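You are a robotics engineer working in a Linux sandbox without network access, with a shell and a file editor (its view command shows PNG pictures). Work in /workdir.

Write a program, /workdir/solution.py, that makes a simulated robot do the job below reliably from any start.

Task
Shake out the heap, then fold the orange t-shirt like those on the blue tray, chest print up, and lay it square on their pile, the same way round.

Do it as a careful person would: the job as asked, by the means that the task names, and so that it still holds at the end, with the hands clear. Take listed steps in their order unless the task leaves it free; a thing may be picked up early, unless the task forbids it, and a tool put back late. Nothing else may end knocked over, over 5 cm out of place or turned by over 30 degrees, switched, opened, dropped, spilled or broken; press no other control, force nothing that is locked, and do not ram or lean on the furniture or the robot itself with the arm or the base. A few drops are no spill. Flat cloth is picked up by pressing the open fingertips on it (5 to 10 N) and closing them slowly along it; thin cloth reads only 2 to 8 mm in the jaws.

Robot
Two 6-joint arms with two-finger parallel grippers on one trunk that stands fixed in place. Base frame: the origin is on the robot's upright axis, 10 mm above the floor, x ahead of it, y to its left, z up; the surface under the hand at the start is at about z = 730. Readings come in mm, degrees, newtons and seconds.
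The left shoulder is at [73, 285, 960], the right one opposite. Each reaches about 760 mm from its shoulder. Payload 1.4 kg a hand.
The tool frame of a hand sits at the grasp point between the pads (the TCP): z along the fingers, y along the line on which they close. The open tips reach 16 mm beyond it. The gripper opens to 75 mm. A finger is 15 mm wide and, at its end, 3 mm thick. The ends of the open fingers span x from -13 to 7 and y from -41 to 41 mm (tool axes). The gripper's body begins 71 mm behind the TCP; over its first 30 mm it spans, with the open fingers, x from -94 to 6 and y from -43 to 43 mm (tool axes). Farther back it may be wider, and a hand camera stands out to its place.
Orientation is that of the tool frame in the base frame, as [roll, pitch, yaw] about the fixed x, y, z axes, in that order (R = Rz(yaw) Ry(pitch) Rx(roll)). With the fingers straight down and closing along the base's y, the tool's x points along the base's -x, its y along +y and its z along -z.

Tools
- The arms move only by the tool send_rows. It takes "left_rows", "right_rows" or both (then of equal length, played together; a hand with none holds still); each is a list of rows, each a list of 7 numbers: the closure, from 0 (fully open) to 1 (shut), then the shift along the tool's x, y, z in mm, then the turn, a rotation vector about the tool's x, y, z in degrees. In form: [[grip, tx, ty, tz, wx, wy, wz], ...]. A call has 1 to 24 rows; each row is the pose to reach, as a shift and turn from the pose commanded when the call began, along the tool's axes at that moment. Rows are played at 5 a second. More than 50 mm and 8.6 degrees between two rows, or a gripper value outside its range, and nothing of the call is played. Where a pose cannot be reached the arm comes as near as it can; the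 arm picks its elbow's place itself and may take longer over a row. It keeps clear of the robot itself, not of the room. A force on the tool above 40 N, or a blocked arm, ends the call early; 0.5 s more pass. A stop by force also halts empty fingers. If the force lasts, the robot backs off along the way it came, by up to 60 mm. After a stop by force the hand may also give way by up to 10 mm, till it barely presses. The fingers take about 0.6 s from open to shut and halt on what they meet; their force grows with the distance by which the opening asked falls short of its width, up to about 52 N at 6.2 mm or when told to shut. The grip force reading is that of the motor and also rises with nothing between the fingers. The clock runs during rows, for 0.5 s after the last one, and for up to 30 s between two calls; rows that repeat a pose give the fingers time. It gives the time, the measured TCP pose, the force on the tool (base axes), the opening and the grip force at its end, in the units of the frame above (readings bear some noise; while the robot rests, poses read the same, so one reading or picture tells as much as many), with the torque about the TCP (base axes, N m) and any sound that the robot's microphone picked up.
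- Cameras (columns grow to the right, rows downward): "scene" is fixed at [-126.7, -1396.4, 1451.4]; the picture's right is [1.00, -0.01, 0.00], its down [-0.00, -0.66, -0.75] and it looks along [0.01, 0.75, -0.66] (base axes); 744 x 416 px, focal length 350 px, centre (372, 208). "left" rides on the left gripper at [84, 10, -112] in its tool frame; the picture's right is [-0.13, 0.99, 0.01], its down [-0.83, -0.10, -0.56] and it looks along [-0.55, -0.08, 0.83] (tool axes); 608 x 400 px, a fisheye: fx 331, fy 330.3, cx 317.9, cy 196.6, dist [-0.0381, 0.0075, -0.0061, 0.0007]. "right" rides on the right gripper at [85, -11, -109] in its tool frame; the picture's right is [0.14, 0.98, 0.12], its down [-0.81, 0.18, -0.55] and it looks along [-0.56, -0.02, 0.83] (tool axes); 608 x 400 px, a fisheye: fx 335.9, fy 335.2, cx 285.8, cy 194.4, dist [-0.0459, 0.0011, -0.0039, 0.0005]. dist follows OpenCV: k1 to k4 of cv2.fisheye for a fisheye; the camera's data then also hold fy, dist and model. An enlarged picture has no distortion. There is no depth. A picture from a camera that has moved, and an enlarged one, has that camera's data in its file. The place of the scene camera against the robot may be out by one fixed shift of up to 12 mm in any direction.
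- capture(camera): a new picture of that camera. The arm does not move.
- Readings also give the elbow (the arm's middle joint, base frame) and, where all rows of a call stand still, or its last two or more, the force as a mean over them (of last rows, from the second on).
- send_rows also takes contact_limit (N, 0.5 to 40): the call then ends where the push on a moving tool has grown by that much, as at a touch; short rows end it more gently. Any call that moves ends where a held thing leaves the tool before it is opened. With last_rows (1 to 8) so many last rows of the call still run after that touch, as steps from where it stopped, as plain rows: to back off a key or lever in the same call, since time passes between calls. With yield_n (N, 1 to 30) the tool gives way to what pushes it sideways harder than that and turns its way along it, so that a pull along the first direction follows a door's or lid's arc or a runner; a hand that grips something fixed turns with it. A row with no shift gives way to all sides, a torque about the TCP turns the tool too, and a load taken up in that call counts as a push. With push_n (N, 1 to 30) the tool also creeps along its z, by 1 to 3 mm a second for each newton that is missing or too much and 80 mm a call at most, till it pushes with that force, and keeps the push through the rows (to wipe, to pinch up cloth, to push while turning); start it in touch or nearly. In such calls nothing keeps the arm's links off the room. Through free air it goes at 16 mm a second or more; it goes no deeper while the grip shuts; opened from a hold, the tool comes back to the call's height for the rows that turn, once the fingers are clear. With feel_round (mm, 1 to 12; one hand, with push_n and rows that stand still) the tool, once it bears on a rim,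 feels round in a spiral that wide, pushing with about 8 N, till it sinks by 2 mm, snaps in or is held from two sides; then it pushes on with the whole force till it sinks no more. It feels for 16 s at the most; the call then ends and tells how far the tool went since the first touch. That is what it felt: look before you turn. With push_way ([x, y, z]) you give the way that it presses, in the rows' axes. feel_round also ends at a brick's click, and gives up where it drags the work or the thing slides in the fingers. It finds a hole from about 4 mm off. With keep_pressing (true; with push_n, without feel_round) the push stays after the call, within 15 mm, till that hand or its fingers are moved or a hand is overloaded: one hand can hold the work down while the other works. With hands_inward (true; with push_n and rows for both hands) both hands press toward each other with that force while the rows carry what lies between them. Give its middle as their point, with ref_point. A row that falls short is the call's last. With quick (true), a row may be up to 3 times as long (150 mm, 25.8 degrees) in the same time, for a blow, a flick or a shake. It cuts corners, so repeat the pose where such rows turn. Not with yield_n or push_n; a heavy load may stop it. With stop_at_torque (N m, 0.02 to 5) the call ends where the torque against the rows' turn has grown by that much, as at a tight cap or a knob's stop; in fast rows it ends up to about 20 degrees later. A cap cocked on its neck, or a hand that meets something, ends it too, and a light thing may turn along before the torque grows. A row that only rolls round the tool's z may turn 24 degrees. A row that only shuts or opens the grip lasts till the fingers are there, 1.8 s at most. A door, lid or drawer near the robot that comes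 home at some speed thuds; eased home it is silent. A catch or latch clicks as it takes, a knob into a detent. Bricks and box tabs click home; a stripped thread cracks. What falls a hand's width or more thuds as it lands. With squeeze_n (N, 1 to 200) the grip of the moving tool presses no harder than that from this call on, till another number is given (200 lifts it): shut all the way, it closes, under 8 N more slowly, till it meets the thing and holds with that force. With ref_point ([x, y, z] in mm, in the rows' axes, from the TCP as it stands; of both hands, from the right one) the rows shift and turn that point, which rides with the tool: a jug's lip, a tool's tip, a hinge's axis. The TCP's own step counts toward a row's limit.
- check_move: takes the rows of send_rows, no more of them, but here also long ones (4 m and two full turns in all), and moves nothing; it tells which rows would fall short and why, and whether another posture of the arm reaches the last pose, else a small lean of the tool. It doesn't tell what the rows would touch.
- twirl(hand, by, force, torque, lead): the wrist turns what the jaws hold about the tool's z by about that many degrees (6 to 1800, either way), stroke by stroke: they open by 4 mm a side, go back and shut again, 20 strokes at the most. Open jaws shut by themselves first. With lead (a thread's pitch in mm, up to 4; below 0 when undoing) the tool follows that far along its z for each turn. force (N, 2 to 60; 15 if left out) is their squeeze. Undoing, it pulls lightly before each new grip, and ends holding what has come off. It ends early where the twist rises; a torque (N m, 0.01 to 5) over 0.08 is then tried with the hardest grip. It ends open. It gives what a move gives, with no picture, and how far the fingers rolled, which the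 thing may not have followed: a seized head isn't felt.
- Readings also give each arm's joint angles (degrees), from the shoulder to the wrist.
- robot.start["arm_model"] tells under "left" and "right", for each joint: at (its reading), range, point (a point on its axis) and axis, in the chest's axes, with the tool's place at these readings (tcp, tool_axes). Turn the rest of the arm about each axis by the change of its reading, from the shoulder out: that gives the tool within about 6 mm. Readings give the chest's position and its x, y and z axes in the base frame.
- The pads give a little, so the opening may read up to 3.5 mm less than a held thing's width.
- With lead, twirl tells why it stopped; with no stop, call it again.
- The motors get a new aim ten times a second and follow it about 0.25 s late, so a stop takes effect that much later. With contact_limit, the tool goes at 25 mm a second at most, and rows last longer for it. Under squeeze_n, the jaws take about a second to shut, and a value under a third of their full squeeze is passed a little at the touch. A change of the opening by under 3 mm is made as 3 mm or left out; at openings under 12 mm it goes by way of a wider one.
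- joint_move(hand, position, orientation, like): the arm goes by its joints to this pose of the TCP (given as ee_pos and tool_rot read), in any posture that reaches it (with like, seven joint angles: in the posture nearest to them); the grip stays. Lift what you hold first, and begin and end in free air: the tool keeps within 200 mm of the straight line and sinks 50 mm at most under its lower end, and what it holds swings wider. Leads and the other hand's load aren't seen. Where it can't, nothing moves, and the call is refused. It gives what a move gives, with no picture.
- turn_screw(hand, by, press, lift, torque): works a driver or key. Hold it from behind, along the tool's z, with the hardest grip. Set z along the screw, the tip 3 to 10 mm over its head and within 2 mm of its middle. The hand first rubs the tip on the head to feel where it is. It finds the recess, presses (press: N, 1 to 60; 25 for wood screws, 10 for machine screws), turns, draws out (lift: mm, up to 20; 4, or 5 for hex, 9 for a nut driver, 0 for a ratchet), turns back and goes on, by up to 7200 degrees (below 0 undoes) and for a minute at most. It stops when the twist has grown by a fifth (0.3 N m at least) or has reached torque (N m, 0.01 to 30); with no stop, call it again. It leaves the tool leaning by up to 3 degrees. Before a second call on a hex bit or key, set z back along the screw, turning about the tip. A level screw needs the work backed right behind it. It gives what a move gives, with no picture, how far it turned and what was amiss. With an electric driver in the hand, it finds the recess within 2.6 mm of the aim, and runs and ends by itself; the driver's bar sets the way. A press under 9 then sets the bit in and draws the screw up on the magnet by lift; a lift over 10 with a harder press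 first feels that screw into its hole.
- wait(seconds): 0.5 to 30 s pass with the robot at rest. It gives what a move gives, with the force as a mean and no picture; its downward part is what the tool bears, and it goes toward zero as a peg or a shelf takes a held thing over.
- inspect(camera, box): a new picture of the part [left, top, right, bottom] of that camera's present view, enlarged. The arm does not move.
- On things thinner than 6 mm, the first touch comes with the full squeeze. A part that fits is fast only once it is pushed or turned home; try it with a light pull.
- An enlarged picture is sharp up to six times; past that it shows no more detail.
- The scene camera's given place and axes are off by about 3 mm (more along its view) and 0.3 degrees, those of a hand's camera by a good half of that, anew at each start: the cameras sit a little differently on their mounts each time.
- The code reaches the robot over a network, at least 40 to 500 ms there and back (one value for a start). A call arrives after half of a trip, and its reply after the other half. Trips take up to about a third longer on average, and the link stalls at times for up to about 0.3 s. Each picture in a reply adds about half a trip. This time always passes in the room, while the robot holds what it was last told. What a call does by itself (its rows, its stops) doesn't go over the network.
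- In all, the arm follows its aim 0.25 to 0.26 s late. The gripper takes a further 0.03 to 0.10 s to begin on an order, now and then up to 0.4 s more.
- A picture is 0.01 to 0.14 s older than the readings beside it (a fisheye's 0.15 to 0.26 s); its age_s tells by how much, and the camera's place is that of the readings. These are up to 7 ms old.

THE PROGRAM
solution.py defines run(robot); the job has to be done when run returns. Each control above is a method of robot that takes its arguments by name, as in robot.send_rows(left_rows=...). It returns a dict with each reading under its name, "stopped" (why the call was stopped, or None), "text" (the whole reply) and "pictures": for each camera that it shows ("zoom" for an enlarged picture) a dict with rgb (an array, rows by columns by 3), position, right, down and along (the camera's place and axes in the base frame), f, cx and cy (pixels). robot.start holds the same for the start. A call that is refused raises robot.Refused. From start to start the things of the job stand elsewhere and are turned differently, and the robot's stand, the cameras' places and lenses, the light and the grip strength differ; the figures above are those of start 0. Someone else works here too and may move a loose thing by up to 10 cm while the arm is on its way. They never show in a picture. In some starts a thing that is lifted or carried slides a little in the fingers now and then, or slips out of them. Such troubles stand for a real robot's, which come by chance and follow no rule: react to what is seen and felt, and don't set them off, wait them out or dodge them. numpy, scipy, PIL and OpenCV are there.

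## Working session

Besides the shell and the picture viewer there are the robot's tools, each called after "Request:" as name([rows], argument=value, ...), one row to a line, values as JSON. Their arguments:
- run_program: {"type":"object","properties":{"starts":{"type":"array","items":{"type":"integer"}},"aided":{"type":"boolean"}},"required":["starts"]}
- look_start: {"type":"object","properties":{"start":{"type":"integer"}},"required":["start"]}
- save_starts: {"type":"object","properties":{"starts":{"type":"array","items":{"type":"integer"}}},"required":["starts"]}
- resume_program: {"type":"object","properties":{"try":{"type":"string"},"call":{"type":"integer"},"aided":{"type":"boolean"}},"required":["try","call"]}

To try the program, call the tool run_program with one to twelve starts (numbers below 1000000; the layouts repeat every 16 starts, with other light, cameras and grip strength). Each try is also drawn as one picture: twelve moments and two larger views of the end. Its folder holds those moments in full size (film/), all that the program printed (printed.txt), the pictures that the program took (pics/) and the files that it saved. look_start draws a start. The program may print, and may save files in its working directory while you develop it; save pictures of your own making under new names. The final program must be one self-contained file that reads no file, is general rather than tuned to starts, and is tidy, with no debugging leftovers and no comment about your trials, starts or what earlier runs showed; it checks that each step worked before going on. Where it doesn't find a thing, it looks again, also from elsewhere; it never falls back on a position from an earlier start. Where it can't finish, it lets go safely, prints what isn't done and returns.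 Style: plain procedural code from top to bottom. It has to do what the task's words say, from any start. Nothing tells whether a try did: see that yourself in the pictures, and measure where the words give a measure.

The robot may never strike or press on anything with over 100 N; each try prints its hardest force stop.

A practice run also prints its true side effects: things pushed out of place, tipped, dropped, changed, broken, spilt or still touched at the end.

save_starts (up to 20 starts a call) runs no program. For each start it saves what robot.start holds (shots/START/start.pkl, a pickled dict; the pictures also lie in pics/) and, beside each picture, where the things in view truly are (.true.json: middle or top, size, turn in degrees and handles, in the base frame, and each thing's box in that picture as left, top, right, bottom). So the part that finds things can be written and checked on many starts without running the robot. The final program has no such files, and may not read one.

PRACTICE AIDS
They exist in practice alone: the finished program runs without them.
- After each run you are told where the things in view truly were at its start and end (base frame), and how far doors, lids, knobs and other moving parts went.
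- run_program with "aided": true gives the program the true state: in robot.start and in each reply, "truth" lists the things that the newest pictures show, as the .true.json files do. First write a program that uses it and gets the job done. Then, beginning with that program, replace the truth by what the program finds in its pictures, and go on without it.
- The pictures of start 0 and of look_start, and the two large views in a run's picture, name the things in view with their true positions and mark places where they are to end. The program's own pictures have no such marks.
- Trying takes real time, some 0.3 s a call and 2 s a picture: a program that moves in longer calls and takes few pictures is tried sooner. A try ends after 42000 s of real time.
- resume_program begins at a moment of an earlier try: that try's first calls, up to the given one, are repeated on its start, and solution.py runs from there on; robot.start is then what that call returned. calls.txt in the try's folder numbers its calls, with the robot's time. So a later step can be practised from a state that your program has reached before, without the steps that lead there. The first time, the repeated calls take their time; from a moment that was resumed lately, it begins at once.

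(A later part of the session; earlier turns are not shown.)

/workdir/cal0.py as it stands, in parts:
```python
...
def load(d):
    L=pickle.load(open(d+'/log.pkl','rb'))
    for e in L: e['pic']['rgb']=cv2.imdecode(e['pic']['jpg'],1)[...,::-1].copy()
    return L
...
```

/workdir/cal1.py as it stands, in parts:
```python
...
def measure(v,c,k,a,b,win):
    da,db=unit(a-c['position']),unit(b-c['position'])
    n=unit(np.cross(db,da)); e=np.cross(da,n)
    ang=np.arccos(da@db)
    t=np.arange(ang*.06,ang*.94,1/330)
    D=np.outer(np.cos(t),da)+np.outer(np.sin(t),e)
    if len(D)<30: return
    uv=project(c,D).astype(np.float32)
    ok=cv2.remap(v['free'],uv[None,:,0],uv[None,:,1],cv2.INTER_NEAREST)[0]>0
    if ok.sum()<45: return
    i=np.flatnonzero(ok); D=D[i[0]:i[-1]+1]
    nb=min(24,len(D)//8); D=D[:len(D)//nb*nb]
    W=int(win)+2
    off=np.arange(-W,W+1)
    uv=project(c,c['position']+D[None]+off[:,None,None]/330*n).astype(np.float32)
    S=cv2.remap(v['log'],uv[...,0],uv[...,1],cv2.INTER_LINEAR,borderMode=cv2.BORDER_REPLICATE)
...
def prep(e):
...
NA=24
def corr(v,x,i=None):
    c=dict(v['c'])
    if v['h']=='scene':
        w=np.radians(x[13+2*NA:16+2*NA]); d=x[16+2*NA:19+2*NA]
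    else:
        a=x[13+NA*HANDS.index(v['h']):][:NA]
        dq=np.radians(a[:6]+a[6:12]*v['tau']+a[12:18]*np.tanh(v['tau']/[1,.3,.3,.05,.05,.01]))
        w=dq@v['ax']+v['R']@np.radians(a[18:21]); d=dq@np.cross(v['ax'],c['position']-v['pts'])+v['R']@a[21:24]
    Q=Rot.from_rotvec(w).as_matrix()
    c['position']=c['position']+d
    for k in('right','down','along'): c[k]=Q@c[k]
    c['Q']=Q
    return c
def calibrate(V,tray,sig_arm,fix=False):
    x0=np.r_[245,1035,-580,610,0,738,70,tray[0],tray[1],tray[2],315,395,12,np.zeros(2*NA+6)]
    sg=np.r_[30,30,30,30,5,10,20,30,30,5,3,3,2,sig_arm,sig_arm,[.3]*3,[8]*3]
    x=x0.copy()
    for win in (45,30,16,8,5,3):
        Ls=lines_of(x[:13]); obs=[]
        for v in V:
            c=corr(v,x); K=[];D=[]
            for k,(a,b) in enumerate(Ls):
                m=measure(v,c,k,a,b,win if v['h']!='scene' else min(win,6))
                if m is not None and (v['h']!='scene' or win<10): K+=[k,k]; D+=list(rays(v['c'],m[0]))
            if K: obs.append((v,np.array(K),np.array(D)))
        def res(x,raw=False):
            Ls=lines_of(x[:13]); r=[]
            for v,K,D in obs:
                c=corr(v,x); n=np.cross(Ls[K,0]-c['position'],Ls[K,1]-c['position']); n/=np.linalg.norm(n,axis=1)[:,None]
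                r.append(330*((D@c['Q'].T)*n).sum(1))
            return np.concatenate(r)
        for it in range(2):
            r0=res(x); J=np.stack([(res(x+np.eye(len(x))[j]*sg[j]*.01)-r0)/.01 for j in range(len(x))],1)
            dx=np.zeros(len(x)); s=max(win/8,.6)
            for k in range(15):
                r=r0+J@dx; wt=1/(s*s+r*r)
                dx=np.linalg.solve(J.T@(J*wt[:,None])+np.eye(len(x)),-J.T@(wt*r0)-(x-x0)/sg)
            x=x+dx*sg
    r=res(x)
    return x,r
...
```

```bash
cd /workdir; sed -i "s/uv=project(c,D).astype/uv=project(c,c['position']+D).astype/" cal1.py; export OMP_NUM_THREADS=1 OPENBLAS_NUM_THREADS=1; time (python3 cal1.py 9 4 1 3 5 8 > a.log & python3 cal1.py 2 7 6 10 11 12 > b.log; wait); cat a.log b.log
```

```text
9 truth [522.0, 398.0, 740.0] 0.0 734.0
  off 232 med 0.18 rms 0.81 [ 242.7 1044.1 -588.4  613.1    2.   729.9   69.1  516.7  400.4    0.   319.8  397.1    8.6]
  full 232 med 0.07 rms 0.71 [ 240.6 1042.6 -585.4  611.6    1.8  732.7   68.3  514.7  397.3   -0.2  316.8  396.6    8.5]
     [ 0.23 -0.98  0.58  0.76 -1.37  0.31] [ 0.07 -0.01  0.27 -0.4   0.02] [-0.09  0.05  0.16  0.19  0.01] [ 0.03 -0.13  0.01 -1.01 -0.17  0.55]
     [ 0.64 -0.72 -0.09  1.05 -1.53  2.14] [ 0.05  0.03  0.19  0.4  -0.  ] [-0.06 -0.01  0.22  0.19  0.05] [-0.01 -0.17  0.02 -0.92  0.28 -1.48]
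4 truth [520.0, 352.0, 739.0] 8.0 733.0
  off 240 med 0.3 rms 0.89 [ 230.7 1031.7 -589.5  613.3    2.   729.5   69.2  504.7  356.3    8.1  318.   396.8    8.6]
  full 238 med 0.11 rms 0.77 [ 230.  1033.6 -588.8  613.     2.1  729.1   69.5  503.2  355.1    8.2  318.   396.4   10. ]
     [ 0.41 -1.05  0.5   2.05 -0.28 -1.44] [0.09 0.02 0.53 0.22 0.01] [-0.09  0.05  0.49  0.15  0.09] [-0.03 -0.07 -0.04  2.17  1.17 -1.04]
     [ 0.63 -0.18  0.22  1.32 -0.4   0.48] [ 0.04  0.    0.42 -0.21  0.01] [-0.02  0.02  0.33  0.25 -0.05] [-0.13  0.07 -0.01 -0.83  0.8   0.16]
1 truth [514.0, 347.0, 740.0] 14.0 734.0
  off 242 med 0.44 rms 1.09 [ 237.3 1040.2 -585.2  621.8    0.6  731.1   69.5  495.3  357.6   15.4  318.5  397.9    6.9]
  full 240 med 0.24 rms 0.84 [ 233.9 1042.6 -585.4  619.     0.8  730.8   70.   490.8  357.5   15.4  316.7  399.6    7.8]
     [ 0.82 -1.35  0.96  2.76  0.83 -1.79] [0.07 0.06 1.29 0.69 0.01] [-0.12  0.09  0.68  0.37  0.39] [ 0.01 -0.12 -0.02  2.82  0.15 -1.58]
     [ 1.18 -0.39 -0.11  2.11 -0.19  1.58] [ 0.05  0.02  0.28 -0.04  0.01] [-0.04 -0.01  0.52  0.16  0.04] [ 0.03 -0.11 -0.01 -2.11  1.21 -0.05]
3 truth [479.0, 379.0, 737.0] 11.0 731.0
  off 228 med 0.14 rms 0.92 [ 264.7 1067.5 -617.9  587.5    6.5  722.8   69.1  486.2  384.8   11.8  317.9  396.6    9.9]
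  full 228 med 0.12 rms 0.73 [ 261.  1067.3 -615.9  584.4    6.5  727.    68.5  483.1  383.1   11.7  315.4  396.8    9.3]
     [ 0.5  -0.74  0.   -1.1  -0.08 -0.56] [0.07 0.01 0.37 0.71 0.01] [-0.07  0.   -0.26  0.22  0.22] [-0.04 -0.16  0.    0.53 -0.41 -0.75]
     [ 0.97 -1.39 -0.22 -1.92 -0.65  0.59] [ 0.1   0.04  0.22  0.37 -0.01] [-0.12 -0.02 -0.85  0.2  -0.07] [-0.1  -0.05  0.    1.6   0.08 -1.4 ]
5 truth [513.0, 327.0, 737.0] 10.0 731.0
  off 242 med 0.14 rms 0.76 [ 214.6 1017.8 -586.1  617.4   -5.3  730.2   70.3  498.8  335.5   10.8  317.7  397.3    8.6]
  full 242 med 0.07 rms 0.64 [ 211.9 1015.9 -586.3  615.3   -5.5  730.2   69.9  496.9  332.6   10.7  316.3  397.1    8.4]
     [ 0.71  0.06 -0.11  3.01 -0.45  0.46] [ 0.04  0.01  0.52 -0.17  0.02] [ 0.01 -0.01  0.75  0.14  0.13] [-0.14  0.03 -0.02 -0.62  1.28  0.38]
     [ 1.3  -0.77 -0.02  1.03 -0.99 -1.44] [ 0.06  0.02  0.2  -0.07  0.01] [-0.07 -0.    0.23  0.14  0.09] [-0.05 -0.14 -0.07 -1.61  2.42 -0.72]
8 truth [447.0, 364.0, 738.0] 5.0 732.0
  off 228 med 0.16 rms 0.89 [ 235.4 1042.9 -602.7  607.1    5.8  726.5   68.9  440.2  377.1    6.4  316.8  396.8    9.6]
  full 228 med 0.07 rms 0.74 [ 233.  1040.3 -600.6  604.9    5.7  729.6   68.4  438.1  374.8    6.2  315.3  396.9    9.3]
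     [ 0.18 -0.93  0.54  0.82  2.07  3.03] [0.05 0.03 0.41 0.17 0.02] [-0.08  0.05  0.21  0.16  0.06] [-0.14 -0.2   0.04  2.46 -0.51 -0.81]
     [ 1.04 -1.    0.   -0.48  0.61 -0.72] [0.06 0.01 0.07 0.26 0.01] [-0.09  0.   -0.19  0.22  0.04] [-0.21  0.08 -0.01 -0.93  0.09 -0.53]
2 truth [453.0, 373.0, 743.0] -11.0 737.0
  off 242 med 0.28 rms 0.9 [ 216.3 1022.1 -592.6  613.6    4.7  735.9   69.5  441.   375.7  -11.2  318.7  398.6    7.2]
  full 240 med 0.08 rms 0.64 [ 214.3 1020.  -589.8  610.     4.6  737.3   69.5  438.7  372.7  -11.3  316.4  397.     8.4]
     [ 0.02 -0.92 -0.08  2.39 -0.38  0.16] [ 0.06 -0.01  0.65 -0.26  0.02] [-0.08 -0.01  0.58  0.44  0.15] [ 0.03  0.07 -0.    2.32  0.28 -0.4 ]
     [ 0.29 -0.95  0.36  1.8  -0.39  1.29] [ 0.03  0.06  0.33 -0.03  0.  ] [-0.09  0.03  0.43  0.17 -0.01] [-0.05 -0.1  -0.    0.32  0.75 -1.76]
7 truth [562.0, 297.0, 738.0] -9.0 732.0
  off 226 med 0.16 rms 0.74 [ 241.  1046.4 -585.7  619.4   -8.1  727.    69.5  574.3  281.   -10.3  317.8  396.6    9.1]
  full 226 med 0.08 rms 0.66 [ 239.8 1044.2 -582.1  617.8   -7.9  729.7   69.2  570.7  283.2  -10.1  316.   396.3    8.6]
     [-1.55 -1.16  0.01 -1.82 -0.47  0.54] [0.07 0.06 0.22 0.47 0.01] [-0.1   0.   -0.51  0.1   0.04] [-0.   -0.14  0.02  1.64 -0.63 -1.37]
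     [-0.99  0.34 -0.24  1.42 -0.69 -0.41] [ 0.01 -0.    0.39 -0.55  0.01] [ 0.03 -0.02  0.37  0.24  0.06] [-0.07 -0.1  -0.04 -1.47  1.89 -0.42]
6 truth [504.0, 409.0, 747.0] -10.0 741.0
  off 220 med 0.18 rms 1.02 [ 242.4 1047.5 -614.5  596.     1.8  732.4   69.4  519.1  396.3  -12.3  319.3  395.6    9.5]
  full 222 med 0.14 rms 0.92 [ 240.8 1049.4 -612.3  594.6    2.   733.6   69.5  515.8  396.9  -12.3  318.3  396.5    8.9]
     [-2.56 -1.4   0.31 -1.92  2.09 -1.7 ] [0.09 0.04 0.22 0.86 0.01] [-0.13  0.03 -0.5   0.1  -0.02] [-0.1  -0.09 -0.04  2.35  1.1  -1.39]
     [-2.91  0.47  0.09  2.97  2.   -1.9 ] [0.04 0.03 0.74 0.42 0.01] [0.04 0.01 0.74 0.29 0.07] [ 0.01  0.22 -0.03  1.44  0.55 -1.26]
10 truth [494.0, 341.0, 755.0] -16.0 749.0
  off 212 med 0.35 rms 1.09 [ 246.5 1049.3 -610.6  589.3   -1.5  742.7   69.3  510.7  342.7  -15.8  316.7  396.1    9.7]
  full 212 med 0.24 rms 0.92 [ 244.3 1046.7 -610.2  586.6   -1.4  748.2   69.2  507.1  341.6  -15.8  314.5  395.7    9.1]
     [-0.06 -0.98 -0.03 -2.81  0.84 -0.28] [ 0.06  0.    0.21 -0.77  0.  ] [-0.09 -0.   -0.77  0.33  0.16] [-0.04 -0.25 -0.02 -0.35  0.97  0.52]
     [ 0.4  -0.2  -0.47 -2.86  0.6   5.  ] [ 0.07 -0.1   0.09  0.22 -0.  ] [-0.02 -0.04 -0.95  0.25  0.01] [-0.03 -0.05  0.05 -4.39  0.22  0.97]
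11 truth [531.0, 360.0, 740.0] 5.0 734.0
  off 236 med 0.14 rms 0.79 [ 250.  1055.5 -614.8  590.2   -0.   730.8   68.5  535.5  365.5    5.5  318.1  397.2    8.3]
  full 236 med 0.09 rms 0.65 [ 249.8 1055.6 -613.4  588.    -0.   730.9   68.7  534.8  363.9    5.4  317.   397.4    8.5]
     [ 0.91 -0.31 -0.06 -0.69 -1.15 -1.16] [ 0.04 -0.01  0.43  0.31  0.01] [-0.03 -0.01 -0.16  0.17 -0.01] [ 0.03 -0.1   0.01  1.21 -0.76 -0.79]
     [ 0.85 -0.36 -0.36 -1.63 -0.12 -2.58] [ 0.04  0.01  0.46 -0.17  0.01] [-0.03 -0.03 -0.44  0.26  0.1 ] [-0.1   0.06 -0.05 -1.06  1.32 -1.25]
12 truth [531.0, 360.0, 751.0] -15.0 745.0
  off 226 med 0.27 rms 0.94 [ 218.4 1024.1 -586.2  622.7   -0.2  744.2   69.5  520.4  360.5  -15.1  319.2  397.6    7.1]
  full 226 med 0.1 rms 0.75 [ 216.6 1024.8 -585.   622.2   -0.1  743.3   69.6  517.9  361.9  -15.   317.8  397.9    8.2]
     [-0.52 -1.12  0.03  2.59  1.13 -0.26] [ 0.08 -0.02  0.41  0.42  0.01] [-0.1   0.    0.61  0.24 -0.02] [ 0.03 -0.03 -0.    2.7   0.13 -0.4 ]
     [-0.44 -0.23  0.28  2.36  0.81 -1.18] [ 0.03  0.03  0.21 -0.55  0.02] [-0.02  0.03  0.58  0.3   0.03] [-0.09 -0.17 -0.04 -4.77  1.81  0.36]
real	0m32.229s
user	1m2.372s
sys	0m0.476s
```

```bash
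cd /workdir; python3 - <<'EOF'
s=open('cal1.py').read()
s=s.replace("NA=24","NA=29").replace("+v['R']@a[21:24]","+v['R']@a[21:24]+a[24:27]; t=np.radians([a[27],a[28],0]); w=w+t; d=d+np.cross(t,c['position']-v['pts'][0])")
s=s.replace("    x=x0.copy()\n","    if fix: x0[5]=fix; sg[[5,7,8,9]]=.4\n    x=x0.copy()\n")
open('cal1.py','w').write(s)
EOF
cat > t2.py <<'EOF'
from cal1 import *
np.set_printoptions(precision=2,suppress=True,linewidth=200)
for s in map(int,sys.argv[1:]):
    L=load(f'runs/004_start{s}')
    tray=[t for e in L for t in (e['truth'] or []) if t['name']=='shirt tray'][0]
    V=[prep(e) for e in L[:-1]]
    t=[tray['centre'][0],tray['centre'][1],tray['yaw']+90]
    x,r=calibrate(V,t,np.r_[1,1,1,2,2,2,.01,.1,.1,1,1,1,.001,.001,.001,.001,1,1,[.2]*3,[2]*3,[15]*3,.5,.5],tray['foot_top_z'][0])
    print(s,len(r),'med',np.median(abs(r)).round(2),'rms',r.std().round(2),x[:13].round(1))
    for k in range(2):
        a=x[13+NA*k:]
        v=dict(V[k]); v['c']=dict(v['c'],position=v['p'])
        print('    ',a[:6],a[7:11],a[16:18],a[21:24].round(),a[24:29].round(1),'tcp err',(corr(v,x)['position']-v['p']).round(1))
EOF
export OMP_NUM_THREADS=1 OPENBLAS_NUM_THREADS=1; time (python3 t2.py 9 4 1 3 5 8 > a.log & python3 t2.py 2 7 6 10 11 12 > b.log; wait); cat a.log b.log
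```

```text
9 232 med 0.07 rms 0.52 [ 249.  1051.  -581.4  610.     1.8  734.    68.3  522.   398.    -0.2  317.4  395.8    9.4]
     [ 0.37 -0.46  0.33  1.08 -1.42  0.38] [ 0.07  0.    0.22 -0.73] [0.21 0.03] [-2. -0.  0.] [ 6.8 -1.  -2.1  0.1 -0.7] tcp err [ 1.7 -0.3  0.6]
     [ 0.43 -0.3   0.62  0.33 -1.53  2.06] [ 0.04  0.08  0.37 -0.08] [0.27 0.02] [-2.  1. -0.] [ 5.8  6.6  3.7 -0.  -0.7] tcp err [4.4 3.1 2.1]
4 242 med 0.07 rms 0.54 [ 244.4 1050.  -586.2  612.7    1.6  733.    69.6  520.   352.     7.8  317.   397.4    9.3]
     [ 0.15 -0.45  0.74  2.14 -0.52 -1.35] [0.09 0.05 0.56 0.04] [0.23 0.07] [ 1.  1. -1.] [13.7 -0.1  2.9  0.2 -0.9] tcp err [3.9 9.2 2.1]
     [ 0.29  0.23  0.11  1.63 -0.4   0.62] [ 0.04  0.01  0.35 -0.44] [0.29 0.02] [-0.  1. -1.] [ 9.8  2.3  1.3 -0.1 -0.5] tcp err [3.  6.5 3.1]
1 242 med 0.16 rms 0.82 [ 250.2 1055.4 -577.2  619.7   -0.6  734.    69.5  514.   347.    14.1  315.4  396.5    8.8]
     [-0.73 -0.36  0.58  3.55  0.93 -1.89] [0.06 0.02 1.39 0.84] [0.33 0.38] [ 1.  0. -1.] [21.1  1.6  0.5 -0.  -0.6] tcp err [ 6.4 14.1  1. ]
     [-0.14  0.23 -0.16  2.32 -0.26  1.66] [ 0.05 -0.01  0.36 -0.29] [0.19 0.02] [-3.  2. -0.] [ 6.   6.8  1.6 -0.  -0.3] tcp err [-0.2 12.   3.6]
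3 228 med 0.15 rms 0.59 [ 253.4 1059.4 -609.3  586.5    5.8  731.    68.5  479.   379.    11.   314.2  396.8    9.5]
     [-0.14 -0.61  0.02 -1.19 -0.06 -0.58] [ 0.07 -0.    0.27  0.84] [0.16 0.21] [ 0. -0. -2.] [-4.3  0.9  1.1 -0.  -0.4] tcp err [-1.3 -2.5  4.2]
     [ 0.2  -0.59 -0.05 -3.23 -0.62  0.62] [0.09 0.06 0.23 0.22] [ 0.19 -0.06] [ 1.  1. -1.] [-15.1   6.6   4.5  -0.1  -0.8] tcp err [-5.8 14.   4.8]
5 242 med 0.07 rms 0.59 [ 224.1 1027.2 -580.5  617.2   -6.2  731.    69.9  513.   327.     9.9  315.7  396.9    8.4]
     [ 0.06  0.21  0.02  3.7  -0.44  0.51] [ 0.04 -0.01  0.46 -0.36] [0.12 0.15] [-1.  1. -0.] [15.2 -0.7 -0.7  0.  -0.1] tcp err [ 3.7 10.5 -0.4]
     [ 0.47  0.09  0.42  0.36 -0.98 -1.39] [ 0.04  0.05  0.28 -0.39] [ 0.23 -0.02] [-2.  3. -0.] [ 4.3  3.9  2.3 -0.1 -0.6] tcp err [3.  3.7 1.1]
8 228 med 0.07 rms 0.49 [ 235.2 1042.8 -596.7  601.7    4.6  732.    68.4  447.   364.     5.2  314.4  395.7    9.8]
     [-0.85 -0.25  0.49  0.85  2.11  3.07] [0.05 0.04 0.37 0.22] [0.18 0.01] [ 1. -0. -1.] [ 5.6 -3.8  1.8 -0.1 -0.6] tcp err [-1.2  3.   2.6]
     [-0.32 -0.47  0.13 -0.98  0.75 -0.78] [ 0.06  0.05  0.1  -0.17] [0.23 0.03] [-1.  1. -1.] [-5.4  5.2  0.9 -0.3 -0.8] tcp err [-3.4  7.6  2.2]
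2 240 med 0.08 rms 0.55 [ 229.3 1033.4 -586.   608.2    4.6  737.    69.4  453.   373.   -11.2  315.5  395.6    8.5]
     [ 0.08 -0.59 -0.06  2.75 -0.47  0.24] [ 0.07  0.03  0.7  -0.24] [0.43 0.15] [ 2.  0. -1.] [13.7  0.5 -2.2  0.  -0.5] tcp err [0.1 5.8 3.3]
     [ 0.16  0.01  0.35  2.   -0.46  1.23] [0.02 0.04 0.39 0.1 ] [0.14 0.02] [-0.  1. -0.] [11.5  4.9  0.7  0.2 -0.7] tcp err [ 3.8 -0.9  2.2]
7 226 med 0.06 rms 0.57 [ 237.6 1041.3 -574.1  620.5   -6.7  732.    68.9  562.   297.    -8.9  315.3  395.1    9.9]
     [-0.24 -0.09 -0.03 -2.59 -0.54  0.62] [0.05 0.02 0.21 0.5 ] [0.08 0.  ] [ 1. -0. -1.] [-11.1   2.4   5.    0.2  -0.5] tcp err [-4.7 -5.1  4.5]
     [ 0.09  0.04  0.07  1.77 -0.68 -0.47] [ 0.03  0.02  0.36 -0.39] [0.26 0.03] [-2.  1. -1.] [ 5.7  9.5 -0.1 -0.  -0.3] tcp err [0.8 5.3 0.9]
6 222 med 0.12 rms 0.76 [ 245.4 1052.  -611.7  585.8    4.2  741.    69.1  504.   409.   -10.   315.8  395.9    8.2]
     [-0.41 -1.15 -0.02 -2.06  2.21 -1.64] [0.09 0.03 0.13 0.79] [0.12 0.06] [ 2.  2. -1.] [-8.9 -4.5  2.1 -0.1 -0.5] tcp err [-2.9 -7.3  4.9]
     [-0.96  0.1   0.49  4.17  1.92 -2.09] [ 0.07  0.06  0.61 -0.25] [ 0.2  -0.01] [ 2. -0. -1.] [20.7  4.7  4.4 -0.1 -0.7] tcp err [-0.9 12.   5.6]
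10 212 med 0.15 rms 0.77 [ 230.7 1038.3 -612.2  584.6   -1.4  749.    69.1  494.   341.   -15.9  314.2  395.4    9.3]
     [-0.12 -1.08  0.03 -3.59  0.91 -0.25] [ 0.07  0.01  0.26 -0.64] [0.33 0.16] [-1.  1.  1.] [-14.5  -0.   -1.6  -0.2  -0.5] tcp err [-1.9 -7.2 -0.3]
     [-0.04 -0.19 -1.09 -3.27  1.19  4.96] [ 0.06 -0.08  0.06  0.43] [0.2 0.1] [-3.  1. -0.] [-12.8   0.1  -1.4  -0.7  -0.2] tcp err [ 5.6 16.3  0.5]
11 236 med 0.06 rms 0.57 [ 243.7 1047.9 -601.9  589.5   -0.7  734.    68.4  531.   360.     5.   314.8  395.1   10.7]
     [ 0.44 -0.18 -0.19 -0.42 -1.09 -1.1 ] [ 0.05 -0.    0.33  0.41] [0.21 0.01] [ 1. -1. -1.] [-1.6 -0.8  1.6  0.  -0.4] tcp err [ 0.  -3.7  4.1]
     [ 0.28 -0.3  -0.3  -2.08 -0.21 -2.44] [ 0.05 -0.01  0.45 -0.15] [0.36 0.02] [-1.  2. -0.] [-9.9 11.4  2.9 -0.1 -0.1] tcp err [ 0.7 12.1  3.6]
12 226 med 0.07 rms 0.61 [ 232.1 1037.3 -577.   618.8   -0.1  745.    69.4  531.   360.   -14.9  315.7  395.9    8.7]
     [-0.29 -0.58  0.37  2.89  1.02 -0.19] [0.08 0.   0.43 0.6 ] [ 0.2  -0.02] [ 2. -0. -1.] [13.7 -3.  -1.1  0.1 -0.9] tcp err [-0.7  4.4  3.9]
     [-0.66 -0.08  0.5   3.07  0.93 -1.26] [ 0.04  0.    0.17 -0.28] [0.2  0.09] [-4.  2.  0.] [15.3  8.6 -3.3 -0.2 -0.6] tcp err [ 8.9 -0.6 -2.8]
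real	0m20.626s
user	0m40.318s
sys	0m0.395s
```

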